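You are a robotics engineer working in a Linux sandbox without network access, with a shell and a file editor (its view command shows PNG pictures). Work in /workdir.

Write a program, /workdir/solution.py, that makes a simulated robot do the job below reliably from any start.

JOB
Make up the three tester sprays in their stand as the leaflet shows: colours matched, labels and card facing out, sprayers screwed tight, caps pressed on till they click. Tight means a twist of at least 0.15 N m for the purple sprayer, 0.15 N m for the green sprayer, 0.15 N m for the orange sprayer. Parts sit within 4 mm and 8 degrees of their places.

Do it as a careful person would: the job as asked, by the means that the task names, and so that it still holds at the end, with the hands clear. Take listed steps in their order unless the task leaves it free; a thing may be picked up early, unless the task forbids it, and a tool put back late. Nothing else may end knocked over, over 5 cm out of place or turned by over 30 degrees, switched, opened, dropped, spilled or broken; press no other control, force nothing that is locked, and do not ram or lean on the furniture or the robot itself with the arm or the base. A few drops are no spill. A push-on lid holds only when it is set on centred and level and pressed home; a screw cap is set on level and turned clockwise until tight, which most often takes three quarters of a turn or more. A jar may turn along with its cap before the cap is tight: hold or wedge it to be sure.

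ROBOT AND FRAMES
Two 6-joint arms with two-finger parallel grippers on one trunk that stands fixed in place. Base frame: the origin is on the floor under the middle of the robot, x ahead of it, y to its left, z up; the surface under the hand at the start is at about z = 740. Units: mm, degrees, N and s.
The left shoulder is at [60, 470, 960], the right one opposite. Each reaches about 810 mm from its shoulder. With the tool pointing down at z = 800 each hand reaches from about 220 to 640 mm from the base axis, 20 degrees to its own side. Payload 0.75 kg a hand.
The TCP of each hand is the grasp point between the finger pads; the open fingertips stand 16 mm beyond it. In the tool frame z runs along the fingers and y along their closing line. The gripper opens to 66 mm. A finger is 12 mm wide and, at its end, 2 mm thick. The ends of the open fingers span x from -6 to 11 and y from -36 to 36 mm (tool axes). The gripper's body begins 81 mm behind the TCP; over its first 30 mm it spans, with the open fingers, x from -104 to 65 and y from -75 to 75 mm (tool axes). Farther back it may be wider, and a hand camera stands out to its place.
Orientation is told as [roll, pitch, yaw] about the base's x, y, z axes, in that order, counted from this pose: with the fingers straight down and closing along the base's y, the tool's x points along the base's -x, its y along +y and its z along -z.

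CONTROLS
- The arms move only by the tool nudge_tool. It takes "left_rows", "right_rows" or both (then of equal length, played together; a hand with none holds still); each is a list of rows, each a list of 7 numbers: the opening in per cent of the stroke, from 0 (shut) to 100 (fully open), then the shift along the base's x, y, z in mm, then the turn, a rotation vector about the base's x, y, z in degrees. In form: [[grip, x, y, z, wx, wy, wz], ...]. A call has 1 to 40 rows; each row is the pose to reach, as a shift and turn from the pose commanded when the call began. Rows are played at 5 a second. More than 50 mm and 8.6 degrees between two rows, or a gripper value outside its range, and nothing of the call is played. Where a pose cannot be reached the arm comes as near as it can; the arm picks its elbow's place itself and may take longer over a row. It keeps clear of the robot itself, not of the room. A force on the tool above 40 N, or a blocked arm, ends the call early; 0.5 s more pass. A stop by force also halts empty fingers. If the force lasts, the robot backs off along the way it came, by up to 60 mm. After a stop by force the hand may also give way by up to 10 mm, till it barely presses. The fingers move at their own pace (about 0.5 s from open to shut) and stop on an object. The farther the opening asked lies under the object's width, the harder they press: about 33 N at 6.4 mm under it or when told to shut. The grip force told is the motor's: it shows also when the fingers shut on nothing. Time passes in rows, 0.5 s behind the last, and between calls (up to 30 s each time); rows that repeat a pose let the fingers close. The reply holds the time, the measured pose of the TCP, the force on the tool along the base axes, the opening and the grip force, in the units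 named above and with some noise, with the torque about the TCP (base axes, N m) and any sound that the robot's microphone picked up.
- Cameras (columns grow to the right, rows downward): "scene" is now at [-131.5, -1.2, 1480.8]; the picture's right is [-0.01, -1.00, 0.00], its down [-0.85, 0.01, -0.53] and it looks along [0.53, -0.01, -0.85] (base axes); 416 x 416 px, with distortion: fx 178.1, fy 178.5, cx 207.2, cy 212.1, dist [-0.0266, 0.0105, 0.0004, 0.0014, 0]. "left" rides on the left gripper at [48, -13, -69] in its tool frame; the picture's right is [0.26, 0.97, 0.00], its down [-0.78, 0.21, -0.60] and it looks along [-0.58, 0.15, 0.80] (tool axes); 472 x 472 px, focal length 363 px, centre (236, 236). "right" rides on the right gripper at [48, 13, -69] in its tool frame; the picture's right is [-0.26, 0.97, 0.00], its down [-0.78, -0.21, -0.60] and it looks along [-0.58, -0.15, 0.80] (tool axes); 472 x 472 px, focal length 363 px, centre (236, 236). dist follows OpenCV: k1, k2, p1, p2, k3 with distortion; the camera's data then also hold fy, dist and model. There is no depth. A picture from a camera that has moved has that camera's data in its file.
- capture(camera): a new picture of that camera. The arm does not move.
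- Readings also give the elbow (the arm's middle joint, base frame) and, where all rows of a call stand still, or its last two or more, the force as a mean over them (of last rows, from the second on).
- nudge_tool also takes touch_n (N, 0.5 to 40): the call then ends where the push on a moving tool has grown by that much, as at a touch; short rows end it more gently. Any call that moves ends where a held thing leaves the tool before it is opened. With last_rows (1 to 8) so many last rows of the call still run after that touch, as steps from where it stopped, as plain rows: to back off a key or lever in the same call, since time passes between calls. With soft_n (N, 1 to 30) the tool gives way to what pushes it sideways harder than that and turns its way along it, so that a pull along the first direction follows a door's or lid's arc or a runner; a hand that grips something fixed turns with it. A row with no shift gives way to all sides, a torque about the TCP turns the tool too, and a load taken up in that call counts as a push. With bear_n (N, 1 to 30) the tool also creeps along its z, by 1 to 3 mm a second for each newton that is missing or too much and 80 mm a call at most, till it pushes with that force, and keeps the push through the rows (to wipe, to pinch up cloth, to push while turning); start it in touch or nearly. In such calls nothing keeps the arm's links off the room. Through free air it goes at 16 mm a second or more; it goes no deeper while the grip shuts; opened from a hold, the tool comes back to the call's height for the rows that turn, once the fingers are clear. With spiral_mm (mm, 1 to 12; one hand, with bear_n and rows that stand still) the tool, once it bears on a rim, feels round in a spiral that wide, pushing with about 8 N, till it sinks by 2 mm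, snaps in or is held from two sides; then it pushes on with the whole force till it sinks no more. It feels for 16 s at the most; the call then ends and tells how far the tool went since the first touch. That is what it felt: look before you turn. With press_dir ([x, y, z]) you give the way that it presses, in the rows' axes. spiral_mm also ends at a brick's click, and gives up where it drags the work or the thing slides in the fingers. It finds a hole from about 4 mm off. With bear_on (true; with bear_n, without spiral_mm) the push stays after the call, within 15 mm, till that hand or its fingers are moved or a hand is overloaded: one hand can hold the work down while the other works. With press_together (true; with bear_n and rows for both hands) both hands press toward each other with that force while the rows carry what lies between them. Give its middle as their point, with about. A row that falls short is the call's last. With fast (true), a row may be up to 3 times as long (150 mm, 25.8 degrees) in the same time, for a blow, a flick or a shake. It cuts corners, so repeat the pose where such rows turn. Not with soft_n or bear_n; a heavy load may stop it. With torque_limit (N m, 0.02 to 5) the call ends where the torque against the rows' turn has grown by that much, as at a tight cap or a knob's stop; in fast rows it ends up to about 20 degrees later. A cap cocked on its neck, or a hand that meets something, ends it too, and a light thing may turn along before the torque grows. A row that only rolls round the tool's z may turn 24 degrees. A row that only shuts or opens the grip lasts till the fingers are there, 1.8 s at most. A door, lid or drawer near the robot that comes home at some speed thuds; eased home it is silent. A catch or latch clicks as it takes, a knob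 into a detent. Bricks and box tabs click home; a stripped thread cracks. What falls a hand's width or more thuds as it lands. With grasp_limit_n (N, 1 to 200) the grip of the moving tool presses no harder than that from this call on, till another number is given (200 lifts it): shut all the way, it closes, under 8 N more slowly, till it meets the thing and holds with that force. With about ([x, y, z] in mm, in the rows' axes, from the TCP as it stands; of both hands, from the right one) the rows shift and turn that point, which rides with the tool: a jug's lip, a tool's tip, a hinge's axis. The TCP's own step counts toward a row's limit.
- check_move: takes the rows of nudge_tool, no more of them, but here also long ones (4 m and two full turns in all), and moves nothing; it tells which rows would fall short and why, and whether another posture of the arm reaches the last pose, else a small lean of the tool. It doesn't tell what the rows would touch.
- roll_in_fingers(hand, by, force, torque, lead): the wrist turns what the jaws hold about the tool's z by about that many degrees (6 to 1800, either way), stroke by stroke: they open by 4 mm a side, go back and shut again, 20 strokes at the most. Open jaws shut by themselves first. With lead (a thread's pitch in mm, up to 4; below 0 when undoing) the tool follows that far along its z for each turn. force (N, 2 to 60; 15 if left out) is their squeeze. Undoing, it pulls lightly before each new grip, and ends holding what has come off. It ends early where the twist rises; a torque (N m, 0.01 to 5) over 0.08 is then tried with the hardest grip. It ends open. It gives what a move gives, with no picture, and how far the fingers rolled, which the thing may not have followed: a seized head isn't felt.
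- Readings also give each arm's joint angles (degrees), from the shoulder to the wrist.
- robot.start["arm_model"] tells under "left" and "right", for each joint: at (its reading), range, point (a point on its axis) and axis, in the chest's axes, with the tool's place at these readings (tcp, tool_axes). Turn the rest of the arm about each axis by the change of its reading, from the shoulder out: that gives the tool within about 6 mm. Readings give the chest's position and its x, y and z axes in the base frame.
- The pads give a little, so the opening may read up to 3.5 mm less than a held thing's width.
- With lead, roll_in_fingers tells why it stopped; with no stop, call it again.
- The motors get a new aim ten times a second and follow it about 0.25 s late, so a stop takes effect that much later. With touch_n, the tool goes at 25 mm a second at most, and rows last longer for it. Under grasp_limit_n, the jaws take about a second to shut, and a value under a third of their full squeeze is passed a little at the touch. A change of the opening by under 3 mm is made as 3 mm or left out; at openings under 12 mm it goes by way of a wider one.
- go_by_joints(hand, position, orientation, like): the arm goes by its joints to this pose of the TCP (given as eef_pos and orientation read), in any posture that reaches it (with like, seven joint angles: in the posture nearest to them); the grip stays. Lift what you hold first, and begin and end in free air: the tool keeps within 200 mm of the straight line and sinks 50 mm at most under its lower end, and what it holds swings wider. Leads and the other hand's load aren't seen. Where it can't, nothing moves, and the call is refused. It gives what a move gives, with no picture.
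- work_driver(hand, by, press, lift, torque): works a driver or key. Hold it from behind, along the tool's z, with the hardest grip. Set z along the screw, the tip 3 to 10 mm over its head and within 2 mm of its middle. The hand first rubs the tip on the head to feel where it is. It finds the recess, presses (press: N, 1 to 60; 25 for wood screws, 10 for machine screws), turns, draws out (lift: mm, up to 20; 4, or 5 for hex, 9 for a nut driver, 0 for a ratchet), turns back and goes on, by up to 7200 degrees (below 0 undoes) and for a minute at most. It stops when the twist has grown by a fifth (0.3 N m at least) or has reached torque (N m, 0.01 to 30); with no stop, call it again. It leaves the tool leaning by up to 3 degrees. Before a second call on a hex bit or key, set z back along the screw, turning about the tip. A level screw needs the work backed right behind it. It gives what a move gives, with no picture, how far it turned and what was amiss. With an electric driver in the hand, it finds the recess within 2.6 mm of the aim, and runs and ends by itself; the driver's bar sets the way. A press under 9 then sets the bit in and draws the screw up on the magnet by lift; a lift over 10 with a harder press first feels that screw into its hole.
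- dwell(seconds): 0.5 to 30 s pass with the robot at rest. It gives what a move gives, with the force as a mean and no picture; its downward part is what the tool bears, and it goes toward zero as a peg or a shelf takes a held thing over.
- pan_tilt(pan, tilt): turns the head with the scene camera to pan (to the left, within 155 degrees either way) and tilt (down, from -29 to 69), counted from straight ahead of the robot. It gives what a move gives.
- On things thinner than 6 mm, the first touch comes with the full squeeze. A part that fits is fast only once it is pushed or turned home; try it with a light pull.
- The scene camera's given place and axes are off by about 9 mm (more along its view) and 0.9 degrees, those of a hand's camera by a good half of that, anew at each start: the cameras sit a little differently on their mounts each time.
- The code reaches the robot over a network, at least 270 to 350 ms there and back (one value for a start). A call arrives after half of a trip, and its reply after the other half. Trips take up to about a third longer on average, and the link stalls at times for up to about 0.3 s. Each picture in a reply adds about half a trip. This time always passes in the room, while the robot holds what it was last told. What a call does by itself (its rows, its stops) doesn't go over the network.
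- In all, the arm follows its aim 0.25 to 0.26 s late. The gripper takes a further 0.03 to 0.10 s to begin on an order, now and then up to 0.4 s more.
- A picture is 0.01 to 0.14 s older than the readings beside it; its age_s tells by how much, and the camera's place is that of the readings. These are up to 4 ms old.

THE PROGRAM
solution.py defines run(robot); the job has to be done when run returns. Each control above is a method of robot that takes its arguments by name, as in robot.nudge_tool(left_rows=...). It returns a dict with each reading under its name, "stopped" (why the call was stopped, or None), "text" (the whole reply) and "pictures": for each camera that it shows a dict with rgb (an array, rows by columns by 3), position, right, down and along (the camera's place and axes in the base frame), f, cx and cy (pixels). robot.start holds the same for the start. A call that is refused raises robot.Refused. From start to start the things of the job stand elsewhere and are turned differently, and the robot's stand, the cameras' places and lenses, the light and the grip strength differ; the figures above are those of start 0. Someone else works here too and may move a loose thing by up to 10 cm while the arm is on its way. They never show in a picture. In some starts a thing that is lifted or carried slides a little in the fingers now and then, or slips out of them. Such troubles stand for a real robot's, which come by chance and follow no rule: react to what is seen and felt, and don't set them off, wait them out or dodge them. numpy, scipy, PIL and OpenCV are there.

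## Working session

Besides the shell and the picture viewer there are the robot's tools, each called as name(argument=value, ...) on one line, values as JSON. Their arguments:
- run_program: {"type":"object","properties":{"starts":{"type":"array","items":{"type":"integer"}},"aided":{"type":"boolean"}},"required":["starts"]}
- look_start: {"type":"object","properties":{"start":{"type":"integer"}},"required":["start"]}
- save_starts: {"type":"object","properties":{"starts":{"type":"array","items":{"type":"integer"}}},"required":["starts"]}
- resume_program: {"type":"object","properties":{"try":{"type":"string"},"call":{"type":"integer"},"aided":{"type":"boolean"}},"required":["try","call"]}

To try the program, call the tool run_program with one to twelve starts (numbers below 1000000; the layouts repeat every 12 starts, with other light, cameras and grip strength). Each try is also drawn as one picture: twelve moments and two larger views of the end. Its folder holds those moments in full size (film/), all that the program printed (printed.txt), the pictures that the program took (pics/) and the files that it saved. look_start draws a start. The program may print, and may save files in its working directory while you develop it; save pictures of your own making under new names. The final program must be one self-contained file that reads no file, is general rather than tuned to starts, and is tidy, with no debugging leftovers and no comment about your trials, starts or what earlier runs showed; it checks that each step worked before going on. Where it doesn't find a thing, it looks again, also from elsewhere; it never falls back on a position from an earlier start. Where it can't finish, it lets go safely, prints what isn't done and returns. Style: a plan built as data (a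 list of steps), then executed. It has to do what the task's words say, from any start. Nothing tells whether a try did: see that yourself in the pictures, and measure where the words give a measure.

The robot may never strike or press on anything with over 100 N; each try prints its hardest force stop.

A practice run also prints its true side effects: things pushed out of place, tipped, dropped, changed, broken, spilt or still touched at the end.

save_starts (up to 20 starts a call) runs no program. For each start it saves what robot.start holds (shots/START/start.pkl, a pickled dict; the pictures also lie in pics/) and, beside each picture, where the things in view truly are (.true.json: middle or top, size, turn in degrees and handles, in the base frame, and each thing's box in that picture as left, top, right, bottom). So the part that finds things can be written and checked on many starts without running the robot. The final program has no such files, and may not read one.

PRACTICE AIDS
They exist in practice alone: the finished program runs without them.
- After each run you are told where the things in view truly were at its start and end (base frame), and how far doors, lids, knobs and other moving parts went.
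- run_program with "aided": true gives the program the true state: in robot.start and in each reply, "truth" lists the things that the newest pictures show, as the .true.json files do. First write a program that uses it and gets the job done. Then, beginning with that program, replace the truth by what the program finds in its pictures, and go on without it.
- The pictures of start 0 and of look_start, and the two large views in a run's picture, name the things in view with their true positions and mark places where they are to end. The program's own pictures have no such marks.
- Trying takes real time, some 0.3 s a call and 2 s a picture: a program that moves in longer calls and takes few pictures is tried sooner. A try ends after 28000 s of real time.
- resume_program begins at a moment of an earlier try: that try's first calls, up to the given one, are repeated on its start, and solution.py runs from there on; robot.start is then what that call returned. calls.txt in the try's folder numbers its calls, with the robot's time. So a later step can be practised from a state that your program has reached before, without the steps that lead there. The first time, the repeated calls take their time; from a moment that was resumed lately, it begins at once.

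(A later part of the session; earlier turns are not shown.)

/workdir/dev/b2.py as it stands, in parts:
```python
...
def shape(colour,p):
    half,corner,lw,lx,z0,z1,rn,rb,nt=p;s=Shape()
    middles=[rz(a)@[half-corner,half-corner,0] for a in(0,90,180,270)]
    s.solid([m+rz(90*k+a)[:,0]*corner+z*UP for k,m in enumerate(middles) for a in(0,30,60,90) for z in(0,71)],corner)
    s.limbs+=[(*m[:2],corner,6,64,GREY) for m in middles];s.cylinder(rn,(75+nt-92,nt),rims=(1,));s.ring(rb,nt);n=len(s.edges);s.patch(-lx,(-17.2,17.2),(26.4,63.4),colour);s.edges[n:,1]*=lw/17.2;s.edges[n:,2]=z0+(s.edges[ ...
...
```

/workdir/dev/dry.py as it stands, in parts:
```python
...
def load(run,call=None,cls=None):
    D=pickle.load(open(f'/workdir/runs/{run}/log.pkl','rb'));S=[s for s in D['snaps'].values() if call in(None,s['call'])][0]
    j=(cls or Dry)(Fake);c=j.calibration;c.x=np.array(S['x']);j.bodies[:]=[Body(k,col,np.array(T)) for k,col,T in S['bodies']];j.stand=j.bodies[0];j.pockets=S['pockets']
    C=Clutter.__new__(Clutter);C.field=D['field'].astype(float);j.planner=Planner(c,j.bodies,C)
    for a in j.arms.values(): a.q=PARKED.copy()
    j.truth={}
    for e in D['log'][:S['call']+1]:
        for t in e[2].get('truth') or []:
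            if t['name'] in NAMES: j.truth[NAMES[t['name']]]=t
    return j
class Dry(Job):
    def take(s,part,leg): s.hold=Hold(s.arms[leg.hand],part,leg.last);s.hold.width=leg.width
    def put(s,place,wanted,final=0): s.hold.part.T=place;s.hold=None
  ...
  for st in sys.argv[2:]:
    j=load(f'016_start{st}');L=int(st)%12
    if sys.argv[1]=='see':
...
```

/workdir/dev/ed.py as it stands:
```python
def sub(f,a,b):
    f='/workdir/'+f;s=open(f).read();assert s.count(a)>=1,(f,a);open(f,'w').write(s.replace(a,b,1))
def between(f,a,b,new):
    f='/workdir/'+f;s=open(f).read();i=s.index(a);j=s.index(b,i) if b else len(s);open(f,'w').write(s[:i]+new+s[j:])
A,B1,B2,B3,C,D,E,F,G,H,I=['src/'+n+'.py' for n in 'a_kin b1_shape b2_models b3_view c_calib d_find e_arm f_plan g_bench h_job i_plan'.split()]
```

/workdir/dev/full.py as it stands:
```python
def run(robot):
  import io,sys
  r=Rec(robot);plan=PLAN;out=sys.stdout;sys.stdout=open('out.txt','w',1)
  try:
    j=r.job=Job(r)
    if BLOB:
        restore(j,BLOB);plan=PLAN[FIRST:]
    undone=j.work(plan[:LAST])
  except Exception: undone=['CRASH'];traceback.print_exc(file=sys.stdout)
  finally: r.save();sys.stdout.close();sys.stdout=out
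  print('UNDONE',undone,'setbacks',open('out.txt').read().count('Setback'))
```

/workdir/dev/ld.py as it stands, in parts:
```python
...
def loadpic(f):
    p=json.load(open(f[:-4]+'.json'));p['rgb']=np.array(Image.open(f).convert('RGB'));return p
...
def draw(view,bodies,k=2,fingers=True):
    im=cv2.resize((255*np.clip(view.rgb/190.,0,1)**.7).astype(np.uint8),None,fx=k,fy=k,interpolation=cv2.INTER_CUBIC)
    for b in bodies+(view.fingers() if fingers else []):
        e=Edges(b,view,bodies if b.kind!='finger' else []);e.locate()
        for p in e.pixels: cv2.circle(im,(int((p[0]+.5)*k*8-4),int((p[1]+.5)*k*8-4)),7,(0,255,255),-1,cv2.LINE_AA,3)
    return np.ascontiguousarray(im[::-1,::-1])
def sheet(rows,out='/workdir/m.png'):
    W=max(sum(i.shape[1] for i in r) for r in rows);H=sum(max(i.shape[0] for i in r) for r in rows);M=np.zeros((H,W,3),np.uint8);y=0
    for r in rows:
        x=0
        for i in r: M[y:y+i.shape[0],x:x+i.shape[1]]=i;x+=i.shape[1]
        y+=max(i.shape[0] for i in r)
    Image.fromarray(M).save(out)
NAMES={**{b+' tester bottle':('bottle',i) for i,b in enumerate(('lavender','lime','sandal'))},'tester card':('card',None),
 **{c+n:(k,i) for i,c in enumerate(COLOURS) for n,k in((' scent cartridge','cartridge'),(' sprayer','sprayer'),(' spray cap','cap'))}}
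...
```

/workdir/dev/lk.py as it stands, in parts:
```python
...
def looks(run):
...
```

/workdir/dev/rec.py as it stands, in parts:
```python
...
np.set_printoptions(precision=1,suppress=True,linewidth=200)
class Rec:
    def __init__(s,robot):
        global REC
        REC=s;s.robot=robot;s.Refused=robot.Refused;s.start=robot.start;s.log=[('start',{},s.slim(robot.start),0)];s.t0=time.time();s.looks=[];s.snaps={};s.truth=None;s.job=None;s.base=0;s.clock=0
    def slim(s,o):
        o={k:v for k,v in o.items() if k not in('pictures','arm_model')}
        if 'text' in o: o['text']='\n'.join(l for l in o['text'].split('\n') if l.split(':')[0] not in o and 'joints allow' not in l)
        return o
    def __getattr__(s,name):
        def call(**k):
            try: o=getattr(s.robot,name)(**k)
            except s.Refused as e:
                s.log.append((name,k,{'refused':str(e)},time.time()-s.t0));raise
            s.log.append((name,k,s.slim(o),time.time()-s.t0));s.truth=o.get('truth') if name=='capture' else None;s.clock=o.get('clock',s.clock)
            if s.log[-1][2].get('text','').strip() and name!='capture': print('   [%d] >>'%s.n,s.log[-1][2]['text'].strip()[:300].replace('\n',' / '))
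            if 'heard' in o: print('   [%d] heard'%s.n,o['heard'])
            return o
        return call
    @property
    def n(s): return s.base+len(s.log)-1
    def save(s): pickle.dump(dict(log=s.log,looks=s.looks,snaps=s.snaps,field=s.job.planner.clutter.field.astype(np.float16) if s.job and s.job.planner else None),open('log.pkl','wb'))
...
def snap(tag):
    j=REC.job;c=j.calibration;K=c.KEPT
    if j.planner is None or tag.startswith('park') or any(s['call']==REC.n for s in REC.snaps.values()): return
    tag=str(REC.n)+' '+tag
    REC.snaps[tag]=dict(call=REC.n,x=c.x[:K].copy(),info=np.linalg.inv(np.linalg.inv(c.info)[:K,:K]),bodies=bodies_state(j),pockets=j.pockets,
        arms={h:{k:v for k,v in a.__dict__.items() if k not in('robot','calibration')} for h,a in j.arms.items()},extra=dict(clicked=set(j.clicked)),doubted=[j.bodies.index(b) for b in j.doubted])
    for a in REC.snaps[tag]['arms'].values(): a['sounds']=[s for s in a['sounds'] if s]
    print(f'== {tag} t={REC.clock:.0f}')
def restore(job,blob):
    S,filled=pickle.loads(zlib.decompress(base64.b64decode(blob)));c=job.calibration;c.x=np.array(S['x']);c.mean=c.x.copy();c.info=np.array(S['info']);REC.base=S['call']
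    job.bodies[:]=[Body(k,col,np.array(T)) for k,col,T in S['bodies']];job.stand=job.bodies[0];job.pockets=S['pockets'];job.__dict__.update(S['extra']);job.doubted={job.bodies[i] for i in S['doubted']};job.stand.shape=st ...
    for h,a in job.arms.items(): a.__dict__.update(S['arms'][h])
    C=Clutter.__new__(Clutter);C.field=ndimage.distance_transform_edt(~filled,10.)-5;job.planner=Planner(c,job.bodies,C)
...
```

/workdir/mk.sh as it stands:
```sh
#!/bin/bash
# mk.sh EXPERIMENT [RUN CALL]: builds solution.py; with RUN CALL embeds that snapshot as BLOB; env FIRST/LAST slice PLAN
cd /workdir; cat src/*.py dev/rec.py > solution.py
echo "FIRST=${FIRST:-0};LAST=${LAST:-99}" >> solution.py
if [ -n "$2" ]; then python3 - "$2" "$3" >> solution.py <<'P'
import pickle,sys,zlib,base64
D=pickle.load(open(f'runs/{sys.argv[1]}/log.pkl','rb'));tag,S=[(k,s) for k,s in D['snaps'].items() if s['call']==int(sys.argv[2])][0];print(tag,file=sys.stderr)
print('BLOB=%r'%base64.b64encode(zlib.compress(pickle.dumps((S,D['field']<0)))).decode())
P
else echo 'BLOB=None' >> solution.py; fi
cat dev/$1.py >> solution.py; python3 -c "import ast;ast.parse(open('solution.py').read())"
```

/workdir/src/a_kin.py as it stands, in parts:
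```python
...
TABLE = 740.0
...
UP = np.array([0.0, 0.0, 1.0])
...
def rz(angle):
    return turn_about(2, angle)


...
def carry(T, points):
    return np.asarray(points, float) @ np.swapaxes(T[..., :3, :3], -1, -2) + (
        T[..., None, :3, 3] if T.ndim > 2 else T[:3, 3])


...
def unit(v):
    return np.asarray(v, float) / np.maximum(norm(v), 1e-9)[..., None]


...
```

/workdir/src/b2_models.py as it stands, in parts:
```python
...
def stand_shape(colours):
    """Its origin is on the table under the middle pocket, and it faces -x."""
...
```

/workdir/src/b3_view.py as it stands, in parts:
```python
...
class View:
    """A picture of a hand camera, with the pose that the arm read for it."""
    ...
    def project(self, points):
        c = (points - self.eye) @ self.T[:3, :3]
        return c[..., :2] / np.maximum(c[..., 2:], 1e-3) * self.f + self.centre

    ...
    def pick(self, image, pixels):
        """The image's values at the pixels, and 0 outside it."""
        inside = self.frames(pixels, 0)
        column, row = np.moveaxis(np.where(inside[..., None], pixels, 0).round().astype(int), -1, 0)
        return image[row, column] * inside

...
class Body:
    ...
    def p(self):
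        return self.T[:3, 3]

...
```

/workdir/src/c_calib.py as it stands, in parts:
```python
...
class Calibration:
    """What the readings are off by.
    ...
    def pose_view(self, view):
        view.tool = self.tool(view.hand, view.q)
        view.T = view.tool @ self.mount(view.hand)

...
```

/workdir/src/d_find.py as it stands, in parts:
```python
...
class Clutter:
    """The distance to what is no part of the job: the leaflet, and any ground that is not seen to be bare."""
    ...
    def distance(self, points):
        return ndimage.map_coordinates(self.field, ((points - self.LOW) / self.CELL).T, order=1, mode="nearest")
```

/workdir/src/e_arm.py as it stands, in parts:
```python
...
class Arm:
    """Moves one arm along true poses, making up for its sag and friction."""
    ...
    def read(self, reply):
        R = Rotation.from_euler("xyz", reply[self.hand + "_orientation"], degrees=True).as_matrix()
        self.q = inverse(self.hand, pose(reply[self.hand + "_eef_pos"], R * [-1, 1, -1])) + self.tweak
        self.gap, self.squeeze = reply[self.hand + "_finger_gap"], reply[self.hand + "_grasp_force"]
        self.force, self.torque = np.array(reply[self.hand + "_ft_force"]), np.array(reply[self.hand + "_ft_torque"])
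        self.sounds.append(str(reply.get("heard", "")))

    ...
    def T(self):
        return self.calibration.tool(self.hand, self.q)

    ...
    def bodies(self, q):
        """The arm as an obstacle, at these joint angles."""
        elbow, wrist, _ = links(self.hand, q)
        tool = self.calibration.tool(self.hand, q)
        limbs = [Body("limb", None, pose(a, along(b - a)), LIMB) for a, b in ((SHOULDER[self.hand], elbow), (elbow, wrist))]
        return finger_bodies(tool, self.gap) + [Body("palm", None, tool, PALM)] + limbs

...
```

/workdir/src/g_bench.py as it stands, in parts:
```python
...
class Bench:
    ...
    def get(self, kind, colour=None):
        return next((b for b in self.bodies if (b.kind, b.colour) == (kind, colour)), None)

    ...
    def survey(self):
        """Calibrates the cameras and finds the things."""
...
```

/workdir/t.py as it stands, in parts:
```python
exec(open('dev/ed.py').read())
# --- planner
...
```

```bash
cd /workdir && cat > /tmp/p.py <<'EOF'
exec(open('dev/ed.py').read())
sub('dev/rec.py',"        def call(**k):\n","        def call(**k):\n            if len(s.log)>CAP: raise Capped()\n")
sub('dev/rec.py',"class Rec:","class Capped(BaseException): pass\nclass Rec:")
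sub('dev/rec.py',"extra=dict(clicked=set(j.clicked))","extra=dict(clicked=set(j.clicked)),mounted={c:j.bodies.index(b) for c,b in j.mounted.items() if b in j.bodies}")
sub('dev/rec.py',"job.stand.shape=stand_shape(job.pockets)","job.stand.shape=stand_shape(job.pockets);job.mounted={c:job.bodies[i] for c,i in S.get('mounted',{}).items()}")
sub('dev/rec.py',"doubted=[j.bodies.index(b) for b in j.doubted])","doubted=[j.bodies.index(b) for b in j.doubted if b in j.bodies])")
sub('dev/full.py',"  except Exception:","  except Capped: undone=['CAPPED']\n  except Exception:")
sub('mk.sh','LAST=${LAST:-99}','LAST=${LAST:-99};CAP=${CAP:-1600}')
EOF
python3 /tmp/p.py && time python3 dev/dry.py plan 48 49 50 51 52 53 54 55 56 57 58 59 2>&1 | cut -c1-400
```

```text
0 14s pbot:6l30 gbot:9l50 obot:12l10> obot:6r10 pcar:9r30 gcar:8r20 ocar:18l50> ocar:8r10 pspr:8r50 Tl75 gspr:10r70 Tr100 ospr:9r70 Tr125 pcap:8l30 gcap:7r20 ocap:7r10 ccar:9r40 []
1 14s ospr:13r110> pbot:6l30 gbot:10l40 obot:12l10> obot:6r30 pcar:9l30 gcar:8r20 ocar:8r10 pspr:22r110> pspr:9l50 Tl100 gspr:17r100> gspr:9r60 Tr100 ospr:8r50 Tr125 pcap:8r30 gcap:9l40 ocap:7r10 ccar:9r40 []
2 13s pbot:12l0> pbot:7l30 gbot:13l20> gbot:7r30 obot:12l0> obot:7r30 pcar:9r30 gcar:9r30 ocar:8r10 pspr:9r60 Tl75 gspr:9r50 Tr100 ospr:9r60 Tr125 pcap:8l30 gcap:9l40 ocap:7r20 ccar:9r40 []
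3 17s gspr:9r100> pbot:6r20 gbot:14l40> gbot:6r10 obot:6r0 pcar:9l30 gcar:8r20 ocar:8r0 pspr:14r80 Tr125 gspr:11l50 Tr125 ospr:26r130> ospr:8r50 Tr125 pcap:8l30 gcap:7r20 ocap:9r30 ccar:6r20 []
4 18s ospr:8r110> pbot:6l20 gbot:10l40 obot:13l30> obot:6r20 pcar:8l20 gcar:13r10 ocar:21r100 ocar:11r70 pspr:11r70 Tl100 gspr:18r110> gspr:9r60 Tr125 ospr:9r50 Tr125 pcap:7l20 gcap:9l40 ocap:11l50 ccar:7r30 []
5 22s gspr:10r50> pbot:12r0> pbot:6l30 gbot:14l30> gbot:6r20 obot:9r50 pcar:9r30 gcar:21r80 gcar:11r70 ocar:15l30> ocar:8r10 pspr:9r70 Tl75 gspr:9r60 Tr100 ospr:8r50 Tr125 pcap:8l30 gcap:9l40 ocap:13l10> ocap:7r10 ccar:9r40 []
6 17s pspr:12r70> pbot:7l30 gbot:18l50> gbot:6r20 obot:13l10> obot:6r30 pcar:10r40 gcar:8r20 ocar:8r10 pspr:9r60 Tl75 gspr:8r50 Tr100 ospr:9r70 Tr125 pcap:8l30 gcap:7r20 ocap:14l20> ocap:7r10 ccar:10r50 []
Setback: matmul: Input operand 1 does not have enough dimensions (has 0, gufunc core with signature (n?,k),(k,m?)->(n?,m?) requires 1).
Traceback (most recent call last):
  File "/workdir/src/i_plan.py", line 154, in attempt
    getattr(self, action)(*arguments)
    ~~~~~~~~~~~~~~~~~~~~~^^^^^^^^^^^^
  File "/workdir/src/i_plan.py", line 100, in place
    self.hop(part, self.goal(part))
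    ~~~~~~~~^^^^^^^^^^^^^^^^^^^^^^^
  File "/workdir/src/i_plan.py", line 77, in hop
    self.set_aside()
    ~~~~~~~~~~~~~~^^
  File "/workdir/dev/dry.py", line 23, in set_aside
    def set_aside(s): h=s.hold;s.put(*s.planner.best_rest(h.part,h.arm.hand,h.grasp,h.width),None)
                                      ~~~~~~~~~~~~~~~~~~~^^^^^^^^^^^^^^^^^^^^^^^^^^^^^^^^^^^
  File "/workdir/src/f_plan.py", line 193, in best_rest
    poses = rests @ pose(R=rz(np.arange(0, 360 if part.kind in ROUND else 1, 15.0))) @ grasp
            ~~~~~~~~~~~~~~~~~~~~~~~~~~~~~~~~~~~~~~~~~~~~~~~~~~~~~~~~~~~~~~~~~~~~~~~~~^~~~~~~
ValueError: matmul: Input operand 1 does not have enough dimensions (has 0, gufunc core with signature (n?,k),(k,m?)->(n?,m?) requires 1)
Setback: matmul: Input operand 1 does not have enough dimensions (has 0, gufunc core with signature (n?,k),(k,m?)->(n?,m?) requires 1).
Traceback (most recent call last):
  File "/workdir/src/i_plan.py", line 154, in attempt
    getattr(self, action)(*arguments)
    ~~~~~~~~~~~~~~~~~~~~~^^^^^^^^^^^^
  File "/workdir/src/i_plan.py", line 100, in place
    self.hop(part, self.goal(part))
    ~~~~~~~~^^^^^^^^^^^^^^^^^^^^^^^
  File "/workdir/src/i_plan.py", line 77, in hop
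    self.set_aside()
    ~~~~~~~~~~~~~~^^
  File "/workdir/dev/dry.py", line 23, in set_aside
    def set_aside(s): h=s.hold;s.put(*s.planner.best_rest(h.part,h.arm.hand,h.grasp,h.width),None)
                                      ~~~~~~~~~~~~~~~~~~~^^^^^^^^^^^^^^^^^^^^^^^^^^^^^^^^^^^
  File "/workdir/src/f_plan.py", line 193, in best_rest
    poses = rests @ pose(R=rz(np.arange(0, 360 if part.kind in ROUND else 1, 15.0))) @ grasp
            ~~~~~~~~~~~~~~~~~~~~~~~~~~~~~~~~~~~~~~~~~~~~~~~~~~~~~~~~~~~~~~~~~~~~~~~~~^~~~~~~
ValueError: matmul: Input operand 1 does not have enough dimensions (has 0, gufunc core with signature (n?,k),(k,m?)->(n?,m?) requires 1)
Setback: what is to hold the green cartridge is not in its place.
Setback: what is to hold the green cartridge is not in its place.
Setback: what is to hold the green sprayer is not in its place.
Setback: what is to hold the green sprayer is not in its place.
Setback: what is to hold the green cap is not in its place.
Setback: what is to hold the green cap is not in its place.
7 17s pbot:7l30 gbot:infl170> obot:11l10> obot:6r10 gbot:infl170> pcar:9r40 ocar:8r20 pspr:9r60 Tl75 ospr:20r110> ospr:8r60 Tr125 pcap:8l30 ocap:15l20> ocap:7r10 ccar:9r40 ['the green bottle is not in its pocket with the label out', 'the green cartridge is not in its bottle', 'the green sprayer is not screwed tight', 'the green cap is not pressed on']
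Setback: there is no way to move the card.
Setback: there is no way to move the card.
8 23s pcar:8r20> pbot:7r20 gbot:infl170> obot:6l20> gbot:16l50> gbot:6r10 obot:6r20 pcar:8r10 gcar:8r0 ocar:8r0 pspr:14r90 Tr125 gspr:10r80 Tr125 ospr:21r90> ospr:8r60 Tr125 pcap:7r0 gcap:6r0 ocap:6r0 ccar:infl80> ccar:infl80> ['the card is not in its slot']
9 14s pbot:7l30 gbot:13l30> gbot:6r20 obot:7r10 pcar:11r40 gcar:8r20 ocar:8r10 pspr:15r70 Tl75 gspr:12r70 Tr100 ospr:24r70> ospr:8r50 Tr125 pcap:8l30 gcap:9l40 ocap:8r20 ccar:9r40 []
Setback: there is no way to move the card.
Setback: there is no way to move the card.
10 16s pbot:6l20 gbot:7l40 obot:6r20 pcar:9r30 gcar:8r10 ocar:8r10 pspr:11r70 Tl125 gspr:16r100> gspr:8r50 Tr125 ospr:9r70 Tr125 pcap:8r30 gcap:7r10 ocap:10l50 ccar:infl30> ccar:infl30> ['the card is not in its slot']
Setback: matmul: Input operand 1 does not have enough dimensions (has 0, gufunc core with signature (n?,k),(k,m?)->(n?,m?) requires 1).
Traceback (most recent call last):
  File "/workdir/src/i_plan.py", line 154, in attempt
    getattr(self, action)(*arguments)
    ~~~~~~~~~~~~~~~~~~~~~^^^^^^^^^^^^
  File "/workdir/dev/dry.py", line 25, in click
    def click(s,k,c): s.planner.poke(s.place(k,c))
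                                     ~~~~~~~^^^^^
  File "/workdir/src/i_plan.py", line 100, in place
    self.hop(part, self.goal(part))
    ~~~~~~~~^^^^^^^^^^^^^^^^^^^^^^^
  File "/workdir/src/i_plan.py", line 77, in hop
    self.set_aside()
    ~~~~~~~~~~~~~~^^
  File "/workdir/dev/dry.py", line 23, in set_aside
    def set_aside(s): h=s.hold;s.put(*s.planner.best_rest(h.part,h.arm.hand,h.grasp,h.width),None)
                                      ~~~~~~~~~~~~~~~~~~~^^^^^^^^^^^^^^^^^^^^^^^^^^^^^^^^^^^
  File "/workdir/src/f_plan.py", line 193, in best_rest
    poses = rests @ pose(R=rz(np.arange(0, 360 if part.kind in ROUND else 1, 15.0))) @ grasp
            ~~~~~~~~~~~~~~~~~~~~~~~~~~~~~~~~~~~~~~~~~~~~~~~~~~~~~~~~~~~~~~~~~~~~~~~~~^~~~~~~
ValueError: matmul: Input operand 1 does not have enough dimensions (has 0, gufunc core with signature (n?,k),(k,m?)->(n?,m?) requires 1)
Setback: matmul: Input operand 1 does not have enough dimensions (has 0, gufunc core with signature (n?,k),(k,m?)->(n?,m?) requires 1).
Traceback (most recent call last):
  File "/workdir/src/i_plan.py", line 154, in attempt
    getattr(self, action)(*arguments)
    ~~~~~~~~~~~~~~~~~~~~~^^^^^^^^^^^^
  File "/workdir/dev/dry.py", line 25, in click
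    def click(s,k,c): s.planner.poke(s.place(k,c))
                                     ~~~~~~~^^^^^
  File "/workdir/src/i_plan.py", line 100, in place
    self.hop(part, self.goal(part))
    ~~~~~~~~^^^^^^^^^^^^^^^^^^^^^^^
  File "/workdir/src/i_plan.py", line 77, in hop
    self.set_aside()
    ~~~~~~~~~~~~~~^^
  File "/workdir/dev/dry.py", line 23, in set_aside
    def set_aside(s): h=s.hold;s.put(*s.planner.best_rest(h.part,h.arm.hand,h.grasp,h.width),None)
                                      ~~~~~~~~~~~~~~~~~~~^^^^^^^^^^^^^^^^^^^^^^^^^^^^^^^^^^^
  File "/workdir/src/f_plan.py", line 193, in best_rest
    poses = rests @ pose(R=rz(np.arange(0, 360 if part.kind in ROUND else 1, 15.0))) @ grasp
            ~~~~~~~~~~~~~~~~~~~~~~~~~~~~~~~~~~~~~~~~~~~~~~~~~~~~~~~~~~~~~~~~~~~~~~~~~^~~~~~~
ValueError: matmul: Input operand 1 does not have enough dimensions (has 0, gufunc core with signature (n?,k),(k,m?)->(n?,m?) requires 1)
Setback: there is no way to move the card.
Setback: there is no way to move the card.
11 23s gspr:18r80> pbot:12l0> pbot:6r10 gbot:11l20> gbot:5r10 obot:6r20 pcar:8r10 gcar:8r0 ocar:11r10 pspr:9r70 Tr125 gspr:9r50 Tr125 ospr:8r60 Tr125 pcap:9l40 gcap:infl170> ocap:15l30> ocap:7r10 gcap:infl170> ccar:infl80> ccar:infl80> ['the green cap is not pressed on', 'the card is not in its slot']
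real	3m28.046s
user	3m23.288s
sys	0m4.603s
```

```bash
cd /workdir && time python3 dev/mem.py 019_start83 2>&1 | tail -32 | cut -c1-600
```

```text
start (87, 87)
tour                  22.4s rss,peak (1086, 1123)
link_features          1.3s rss,peak (1096, 1096)
adjust                 0.9s rss,peak (1097, 1097)
link_features          0.9s rss,peak (1097, 1097)
adjust                 0.5s rss,peak (1097, 1097)
from_edges             1.7s rss,peak (1099, 1099)
find_fixture           1.4s rss,peak (1099, 1099)
find_fixture           1.4s rss,peak (1099, 1099)
find_card              6.0s rss,peak (1099, 1099)
read_pockets           0.0s rss,peak (1099, 1099)
find_bottles           1.6s rss,peak (1099, 1099)
guess_round_parts      3.2s rss,peak (1100, 1100)
guess_round_parts      4.5s rss,peak (1100, 1100)
guess_round_parts      3.6s rss,peak (1100, 1100)
__init__               0.5s rss,peak (1101, 1101)
after (1101, 1101) ['stand', 'high rack', 'low rack', 'foot', 'card', 'green bottle', 'orange bottle', 'bottle', 'purple cap', 'purple sprayer', 'purple cartridge', 'green cap', 'green cartridge', 'green sprayer', 'orange cap', 'orange cartridge', 'orange sprayer']
route                  1.1s rss,peak (1101, 1101)
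Traceback (most recent call last):
  File "/workdir/dev/mem.py", line 20, in <module>
    p=j.get('sprayer',0);j.planner.route(p,j.home(p));p=j.get('bottle',0);j.planner.route(p,j.home(p));j.planner.last_resort(p)
                                                                                            ~~~~~~^^^
  File "/workdir/src/h_job.py", line 65, in home
    x, y = (SLOT_X, 0) if part.kind == "card" else (0, POCKET_YS[self.pockets.index(part.colour)])
                          ^^^^^^^^^
AttributeError: 'NoneType' object has no attribute 'kind'
real	0m57.598s
user	0m57.369s
sys	0m1.660s
```

```bash
cd /workdir && mkdir -p dev/sv && cat > dev/resurvey.py <<'EOF'
"""offline survey from the first 30 pics of runs: python3 dev/resurvey.py RUN... -> dev/sv/RUN.pkl"""
exec(open('/workdir/dev/dry.py').read().split("if __name__=='__main__':\n  for st")[0])
Arm.reset=lambda s,q:None
class M(Dry):
    def tour(s):
        fs=sorted([f for f in glob.glob(f'/workdir/runs/{s.run}/pics/*.png') if not f.endswith('scene.png') and '/000_' not in f],key=lambda f:int(os.path.basename(f).split('_')[0]))[:30]
        return [View(f[:-4].split('_')[-1],loadpic(f),66) for f in fs]
for run in sys.argv[1:]:
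    j=M(Fake);j.run=run;j.survey();D=pickle.load(open(f'/workdir/runs/{run}/log.pkl','rb'));call=min(s['call'] for s in D['snaps'].values())
    pickle.dump(dict(log=D['log'][:call+1],field=j.planner.clutter.field.astype(np.float16),snaps={'s':dict(call=call,x=j.calibration.x[:30],bodies=[(b.kind,b.colour,b.T) for b in j.bodies],pockets=j.pockets)}),open(f'/workdir/dev/sv/{run}.pkl','wb'))
    print(run,len(j.bodies),flush=True)
EOF
cat > /tmp/p.py <<'EOF'
exec(open('dev/ed.py').read())
sub('dev/dry.py',"D=pickle.load(open(f'/workdir/runs/{run}/log.pkl','rb'));S=","D=pickle.load(open(f'/workdir/dev/sv/{run}.pkl' if call is None else f'/workdir/runs/{run}/log.pkl','rb'));S=")
sub('dev/dry.py',"j=load(f'016_start{st}')","j=load(f'019_start{st}')")
sub('dev/dry.py',"part,leg.last);","part,leg.first if leg.last is None else leg.last);")
EOF
python3 /tmp/p.py; (python3 dev/resurvey.py 019_start7{2,3,4,5,6,7} & python3 dev/resurvey.py 019_start7{8,9} 019_start8{0,1,2,3}; wait) 2>&1 | tr '\n' ' '; python3 dev/dry.py see $(seq 72 83) | cut -c1-300
```

```text
019_start78 17 019_start72 17 019_start73 17 019_start79 17 019_start80 17 019_start74 17 019_start81 17 019_start75 17 019_start82 17 019_start76 17 019_start83 17 019_start77 17 0 17 ['high rack', 'low rack', 'foot', 'card'] (0, 1, 2) []
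1 17 ['high rack', 'low rack', 'foot', 'card'] (0, 1, 2) ['purple bottle off 7 0 0', 'green bottle off 7 0 1', 'orange bottle off 7 0 2', 'green cap off 8 2 0']
2 17 ['high rack', 'low rack', 'foot', 'card', 'bottle'] (0, 1, 2) ['purple bottle off 8 0 0', 'purple cartridge off 11 0 0', "MISSING ('bottle', 1) [604.0, 134.0, 786.0]", 'green cartridge off 13 0 0', 'orange bottle off 7 0 0', 'orange cartridge off 15 1 0', 'card off 10 2 1', 'purple sprayer off 
3 17 ['high rack', 'low rack', 'foot', 'card', 'bottle'] (0, 1, 2) ["MISSING ('bottle', 1) [603.0, 7.0, 786.0]"]
4 17 ['high rack', 'low rack', 'foot', 'card', 'bottle'] (0, 1, 2) ['purple bottle off 8 0 1', 'green bottle off 12 0 1', 'green cartridge off 11 1 0', "MISSING ('bottle', 2) [581.0, 72.0, 786.0]", 'orange cartridge off 10 1 0', 'green sprayer off 9 1 0', 'green cap off 8 1 0', 'orange sprayer off 7
5 17 ['high rack', 'low rack', 'foot', 'card'] (0, 1, 2) ['green sprayer off 8 0 0']
6 17 ['high rack', 'low rack', 'foot', 'card', 'bottle'] (0, 1, 2) ["MISSING ('bottle', 1) [762.0, 279.0, 786.0]", 'orange bottle off 7 0 1', 'orange cap off 7 1 0']
7 17 ['high rack', 'low rack', 'foot', 'card'] (0, 1, 2) []
8 17 ['high rack', 'low rack', 'foot', 'card', 'bottle'] (0, 1, 2) ["MISSING ('bottle', 0) [444.0, 36.0, 786.0]", 'purple cartridge off 9 1 0', 'green bottle off 9 0 1', 'green cartridge off 10 0 0', 'orange bottle off 8 0 0', 'orange cartridge off 9 0 0', 'card off 9 2 0', 'purple sprayer off 11 1 
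9 17 ['high rack', 'low rack', 'foot', 'card'] (0, 1, 2) ['purple cartridge off 9 2 0', 'green bottle off 7 0 1', 'orange cartridge off 9 0 0', 'card off 7 2 1', 'purple sprayer off 9 1 0', 'green sprayer off 8 2 0', 'orange sprayer off 11 1 0', 'orange cap off 7 0 0', 'green cartridge off 8 0 0']
10 17 ['high rack', 'low rack', 'foot', 'card'] (0, 1, 2) []
11 17 ['high rack', 'low rack', 'foot', 'card', 'bottle'] (0, 1, 2) ["MISSING ('bottle', 0) [501.0, 169.0, 786.0]"]
```

```bash
cd /workdir && (python3 dev/dry.py plan $(seq 72 77) > /tmp/a.txt 2>&1 & python3 dev/dry.py plan $(seq 78 83) > /tmp/b.txt 2>&1; wait); cat /tmp/a.txt /tmp/b.txt | cut -c1-330
```

```text
0 13s pbot:7l30 gbot:9l50 obot:12l10> obot:6r10 pcar:9r30 gcar:8r20 ocar:18l50> ocar:8r10 pspr:8r50 Tl75 gspr:10r70 Tr100 ospr:9r70 Tr125 pcap:8l30 gcap:7r20 ocap:7r10 ccar:9r40 []
1 20s ospr:13r110> pbot:6l30 gbot:10l40 obot:12l10> obot:6r30 pcar:9l30 gcar:8r20 ocar:8r10 pspr:19r110> pspr:9l50 Tl100 gspr:16r100> gspr:9r60 Tr100 ospr:8r50 Tr125 pcap:8r30 gcap:10l40 ocap:7r10 ccar:9r40 []
2 20s pbot:12l10> pbot:6l30 gbot:13l20> gbot:6r20 obot:12l0> obot:7r30 pcar:9r30 gcar:9r30 ocar:8r10 pspr:9r60 Tl75 gspr:9r50 Tr100 ospr:9r60 Tr125 pcap:8l30 gcap:9l40 ocap:7r20 ccar:9r40 []
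3 20s gspr:9r100> pbot:6r20 gbot:14l40> gbot:6r10 obot:6r0 pcar:9l30 gcar:8r20 ocar:8r0 pspr:13r70 Tr125 gspr:11l50 Tr125 ospr:24r130> ospr:8r60 Tr125 pcap:8l30 gcap:7r20 ocap:9r30 ccar:6r20 []
4 26s ospr:8r110> pbot:6l20 gbot:13l30> gbot:6r20 obot:13l30> obot:6r20 pcar:8l20 gcar:11r10 ocar:14r90 pspr:11r70 Tl100 gspr:18r120> gspr:9l60 Tr125 ospr:9r50 Tr125 pcap:7l20 gcap:8l40 ocap:11l50 ccar:7r30 []
5 19s pbot:12r0> pbot:6l30 gbot:13l30> gbot:6r20 obot:9r50 pcar:9r30 gcar:21r80 gcar:11r70 ocar:14l30> ocar:8r10 pspr:9r70 Tl75 gspr:7r20 Tr100 ospr:8r50 Tr125 pcap:8l30 gcap:9l40 ocap:13l10> ocap:7r10 ccar:9r40 []
6 16s pspr:12r70> pbot:7l30 gbot:infl170> gbot:13l0> gbot:6r30 obot:13l10> obot:6r30 pcar:10r30 gcar:8r20 ocar:8r10 pspr:9r60 Tl75 gspr:8r50 Tr100 ospr:10r70 Tr125 pcap:8l30 gcap:7r20 ocap:13l0> ocap:7r10 ccar:10r50 []
7 17s pbot:7l30 gbot:infl170> gbot:7r20 obot:11l10> obot:6r10 pcar:9r40 gcar:8r20 ocar:8r20 pspr:9r70 Tl75 gspr:9r60 Tr100 ospr:20r110> ospr:8r50 Tr125 pcap:8l30 gcap:8r20 ocap:15l30> ocap:7r10 ccar:9r40 []
8 25s pcar:8r20> pbot:7r20 gbot:infl170> obot:6l20> gbot:16l50> gbot:5r10 obot:6r20 pcar:8r10 gcar:8r0 ocar:8r0 pspr:13r90 Tr125 gspr:13r70 Tr125 ospr:17r60 Tr125 pcap:7r0 gcap:6r0 ocap:6r0 ccar:6r0 []
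9 14s pbot:7l30 gbot:13l30> gbot:6r20 obot:7r10 pcar:11r40 gcar:8r20 ocar:8r10 pspr:15r70 Tl75 gspr:14r70 Tr100 ospr:25r70> ospr:8r50 Tr125 pcap:8l30 gcap:9l40 ocap:8r20 ccar:9r40 []
10 19s pbot:6l20 gbot:7l40 obot:6r20 pcar:9r30 gcar:8r10 ocar:8r10 pspr:10r60 Tl125 gspr:16r100> gspr:9r60 Tr125 ospr:9r80 Tr125 pcap:9r20 gcap:7r10 ocap:10l50 ccar:7r30 []
11 26s gspr:18r80> pbot:12l0> pbot:7r30 gbot:11l20> gbot:6r10 obot:6r20 pcar:8r10 gcar:8r0 ocar:12r10 pspr:9r70 Tr125 gspr:8r70 Tr125 ospr:8r50 Tr125 pcap:9l40 gcap:infl170> gcap:7r10 ocap:16l40> ocap:7r10 ccar:6r10 []
```

```bash
cd /workdir && cat > dev/maps.py <<'EOF'
exec(open('/workdir/dev/dry.py').read().split("if __name__=='__main__':\n  for st")[0])
ims=[]
for st in range(72,84):
    j=load(f'019_start{st}');F=j.planner.clutter.field;h=(F<0).sum(2)
    k=3.5;im=cv2.resize(np.dstack([255-np.clip(h*7,0,200)]*3).astype(np.uint8),None,fx=k,fy=k,interpolation=cv2.INTER_NEAREST)
    px=lambda p:(int(((p[1]+760)/10+.5)*k),int(((p[0]-100)/10+.5)*k))
    for b in j.bodies:
        for e in carry(b.T,b.shape.edges[::3,:3]): cv2.circle(im,px(e),1,[(160,0,255),(0,180,0),(255,130,0),(0,0,0)][3 if b.colour is None else b.colour],-1)
    D=pickle.load(open(f'/workdir/dev/sv/019_start{st}.pkl','rb'));T={t['name']:t for e in D['log'] for t in e[2].get('truth') or []}
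    for n,t in T.items():
        if n not in NAMES and 'centre' in t and 'size' in t:
            c=[np.array(t['centre'])+rz(t['yaw'])@(np.array(t['size'])*[a,b,0]/2) for a,b in((-1,-1),(1,-1),(1,1),(-1,1))]
            cv2.polylines(im,[np.array([px(p) for p in c])],True,(255,0,0),1)
            if st==72: print(n,t)
    im=np.ascontiguousarray(im[::-1,::-1][:,90:]);cv2.putText(im,str(st%12),(5,300),0,.7,(0,0,255),2);ims.append(im)
sheet([ims[i:i+3] for i in range(0,12,3)])
EOF
python3 dev/maps.py | cut -c1-250
```

```text
trial floor cleaner bottle {'name': 'trial floor cleaner bottle', 'centre': [465.0, 360.0, 813.0], 'size': [56.0, 34.0, 146.0], 'yaw': -55.0, 'tilt': 0, 'foot_top_z': [740.0, 886.0]}
trial bathroom cleaner bottle {'name': 'trial bathroom cleaner bottle', 'centre': [545.0, 360.0, 813.0], 'size': [49.0, 35.0, 146.0], 'yaw': 80.0, 'tilt': 0, 'foot_top_z': [740.0, 886.0]}
trial toilet cleaner price card {'name': 'trial toilet cleaner price card', 'centre': [452.0, 492.0, 770.0], 'size': [78.0, 1.0, 51.0], 'yaw': -90.0, 'tilt': 2, 'foot_top_z': [745.0, 796.0]}
trial floor cleaner price card {'name': 'trial floor cleaner price card', 'centre': [452.0, 584.0, 770.0], 'size': [78.0, 1.0, 51.0], 'yaw': -90.0, 'tilt': 2, 'foot_top_z': [745.0, 796.0]}
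trial toilet cleaner bottle {'name': 'trial toilet cleaner bottle', 'centre': [630.0, 356.0, 815.0], 'size': [64.0, 36.0, 150.0], 'yaw': -115.0, 'tilt': 0, 'foot_top_z': [740.0, 890.0]}
tester leaflet {'name': 'tester leaflet', 'centre': [807.0, -26.0, 873.0], 'size': [420.0, 193.0, 265.0], 'yaw': -97.0, 'tilt': 0, 'foot_top_z': [740.0, 1005.0]}
```

View /workdir/m.png

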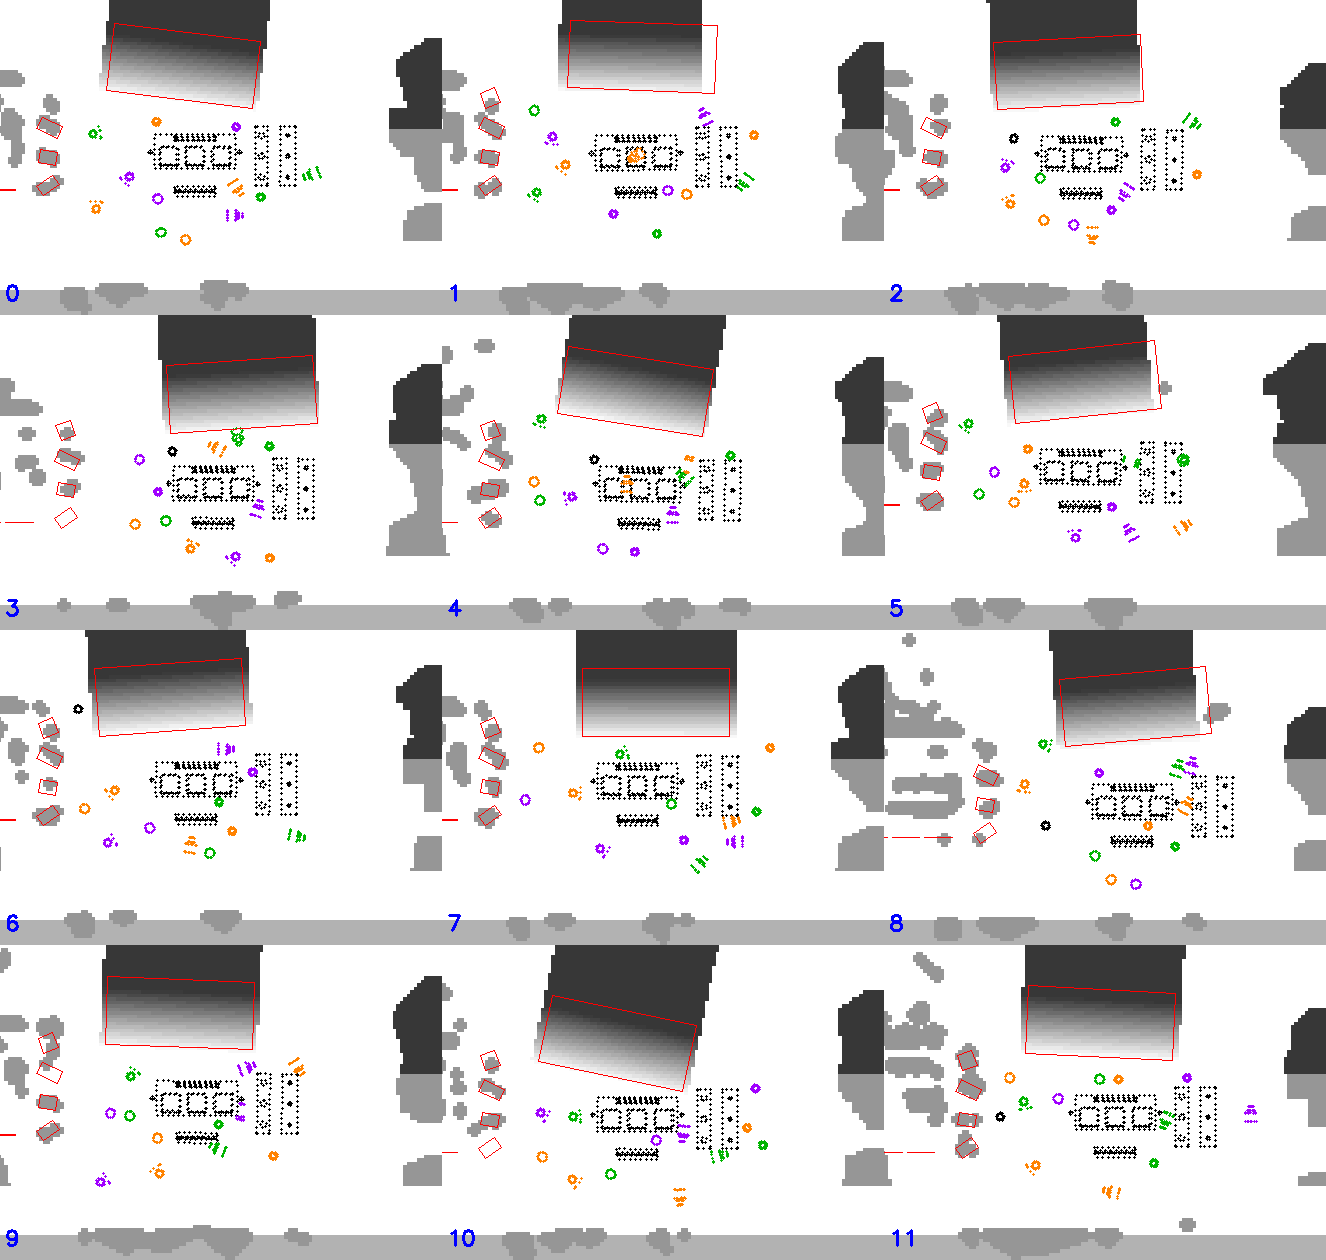

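```bash
cd /workdir && cat > /tmp/p.py <<'EOF'
exec(open('dev/ed.py').read())
sub('dev/resurvey.py',"class M(Dry):","_ci=Clutter.__init__\ndef ci(s,views,cloud,bodies): s.cloud=cloud;_ci(s,views,cloud,bodies)\nClutter.__init__=ci\nclass M(Dry):")
sub('dev/resurvey.py',"dict(log=D","dict(cloud=j.planner.clutter.cloud,log=D")
sub('dev/maps.py',"    for n,t in T.items():","    for p in D['cloud']:\n        if p[2]>TABLE+15: cv2.circle(im,px(p),1,(0,160,255),-1)\n    for n,t in T.items():")
EOF
python3 /tmp/p.py; (python3 dev/resurvey.py 019_start7{2,3,4,5,6,7} & python3 dev/resurvey.py 019_start7{8,9} 019_start8{0,1,2,3}; wait) >/dev/null; python3 dev/maps.py >/dev/null
```

```text
(no output)
```

View /workdir/m.png

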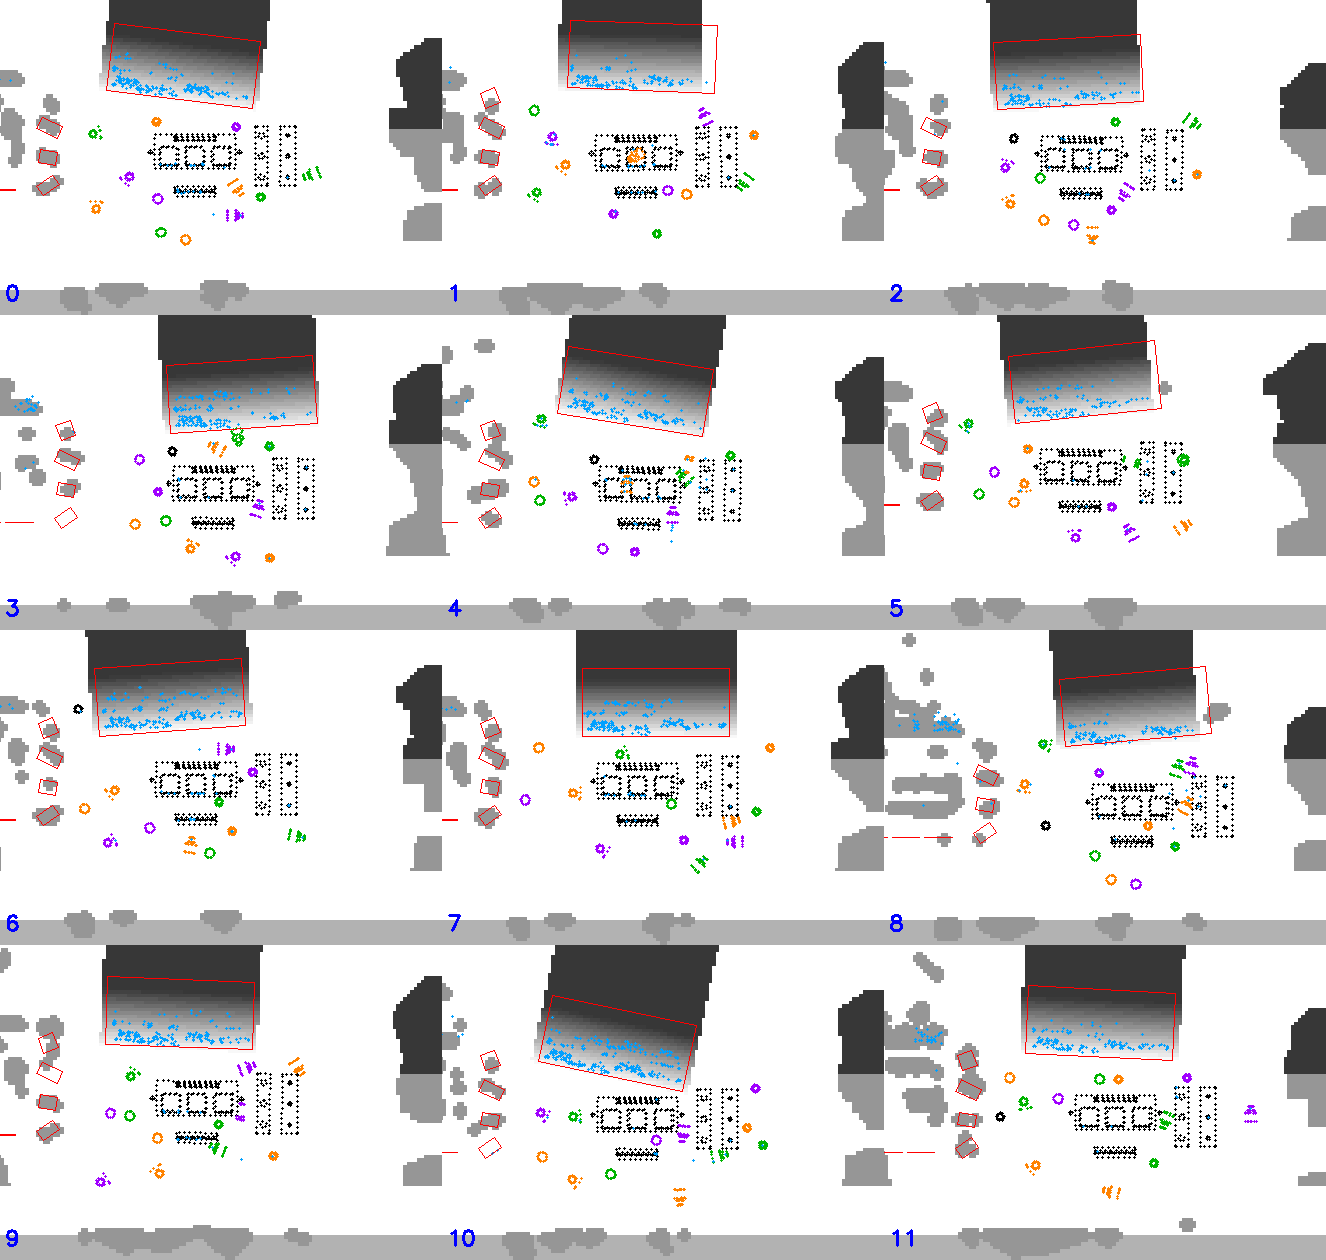

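```bash
cd /workdir && cat > /tmp/p.py <<'EOF'
exec(open('dev/ed.py').read())
between(D,'    @staticmethod\n    def leaflet','    def distance(self, points):\n        return ndimage.map','''    @staticmethod
    def leaflet(cloud, cells):
        """How far the cells lie before the leaning A3 board that bears most features, and beside it."""
        cloud = cloud[cloud[:, 2] > TABLE + 15]
        picks = cloud[np.random.default_rng(0).integers(len(cloud), size=(600, 3))]
        normals = unit(np.cross(picks[:, 1] - picks[:, 0], picks[:, 2] - picks[:, 0]))
        on = (abs(np.einsum("kni,ki->kn", cloud - picks[:, :1], normals)) < 3) & (abs(abs(normals[:, 2:]) - 0.4) < 0.25)
        points = cloud[on[on.sum(1).argmax()]]
        middle = points.mean(0)
        normal = np.linalg.svd(points - middle)[2][2]
        normal *= np.sign(normal[2])
        rightward = unit(np.cross(UP, normal))
        spread, across = np.sort((points - middle) @ rightward), (cells - middle) @ rightward
        margin = np.percentile(max(np.split(spread, np.flatnonzero(np.diff(spread) > 45) + 1), key=len), 1)
        return (cells - middle) @ normal, abs(across - margin - 198) - 222

''')
EOF
python3 /tmp/p.py; cat > /tmp/t.py <<'EOF'
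exec(open('/workdir/dev/lk.py').read().split("if __name__")[0])
ims=[]
for st in (75,80,81,82):
    L=looks(f'019_start{st}');fs=sorted([f for f in glob.glob(f'/workdir/runs/019_start{st}/pics/*.png') if not f.endswith('scene.png') and '/000_' not in f],key=lambda f:int(os.path.basename(f).split('_')[0]))
    D=pickle.load(open(f'/workdir/dev/sv/019_start{st}.pkl','rb'));T={t['name']:t for e in D['log'] for t in e[2].get('truth') or []}
    c=Calibration();c.x=D['snaps']['s']['x'];V=[View(f[:-4].split('_')[-1],loadpic(f),66) for f in fs[:30]]
    for v in V: c.pose_view(v)
    for n,t in T.items():
        if n not in NAMES and 'bottle' in n:
            P=np.array([[*t['centre'][:2],z] for z in(760,770,780)]);fr=np.array([v.pick(v.clear,v.project(P)) for v in V]);bo=np.array([v.pick(v.clear*v.bold,v.project(P)) for v in V])
            print(st,n,t['centre'],fr.sum(0),bo.sum(0))
    ims.append([draw(V[k],[],.7,False) for k in (1,2,3,4)])
sheet(ims)
EOF
python3 /tmp/t.py
```

```text
75 trial floor cleaner bottle [415.0, 310.0, 813.0] [5 5 5] [2 2 3]
75 trial bathroom cleaner bottle [495.0, 310.0, 813.0] [4 4 3] [4 4 3]
75 trial toilet cleaner bottle [580.0, 306.0, 815.0] [6 6 6] [3 3 5]
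75 trial disinfectant bottle [665.0, 310.0, 806.0] [5 5 5] [4 3 3]
80 trial floor cleaner bottle [415.0, 210.0, 813.0] [8 8 8] [5 5 5]
80 trial bathroom cleaner bottle [495.0, 210.0, 813.0] [10  8  8] [6 5 5]
80 trial toilet cleaner bottle [580.0, 206.0, 815.0] [10 10  9] [8 9 8]
80 trial disinfectant bottle [410.0, 745.0, 806.0] [0 0 0] [0 0 0]
81 trial floor cleaner bottle [465.0, 360.0, 813.0] [3 2 2] [3 2 2]
81 trial bathroom cleaner bottle [545.0, 360.0, 813.0] [6 6 6] [6 6 6]
81 trial toilet cleaner bottle [630.0, 356.0, 815.0] [5 5 5] [5 4 4]
81 trial disinfectant bottle [715.0, 360.0, 806.0] [4 4 4] [2 2 2]
82 trial floor cleaner bottle [415.0, 360.0, 813.0] [5 5 5] [2 2 3]
82 trial bathroom cleaner bottle [495.0, 360.0, 813.0] [4 4 5] [4 4 5]
82 trial toilet cleaner bottle [580.0, 356.0, 815.0] [5 5 5] [5 5 5]
82 trial disinfectant bottle [665.0, 360.0, 806.0] [5 5 5] [3 5 4]
```

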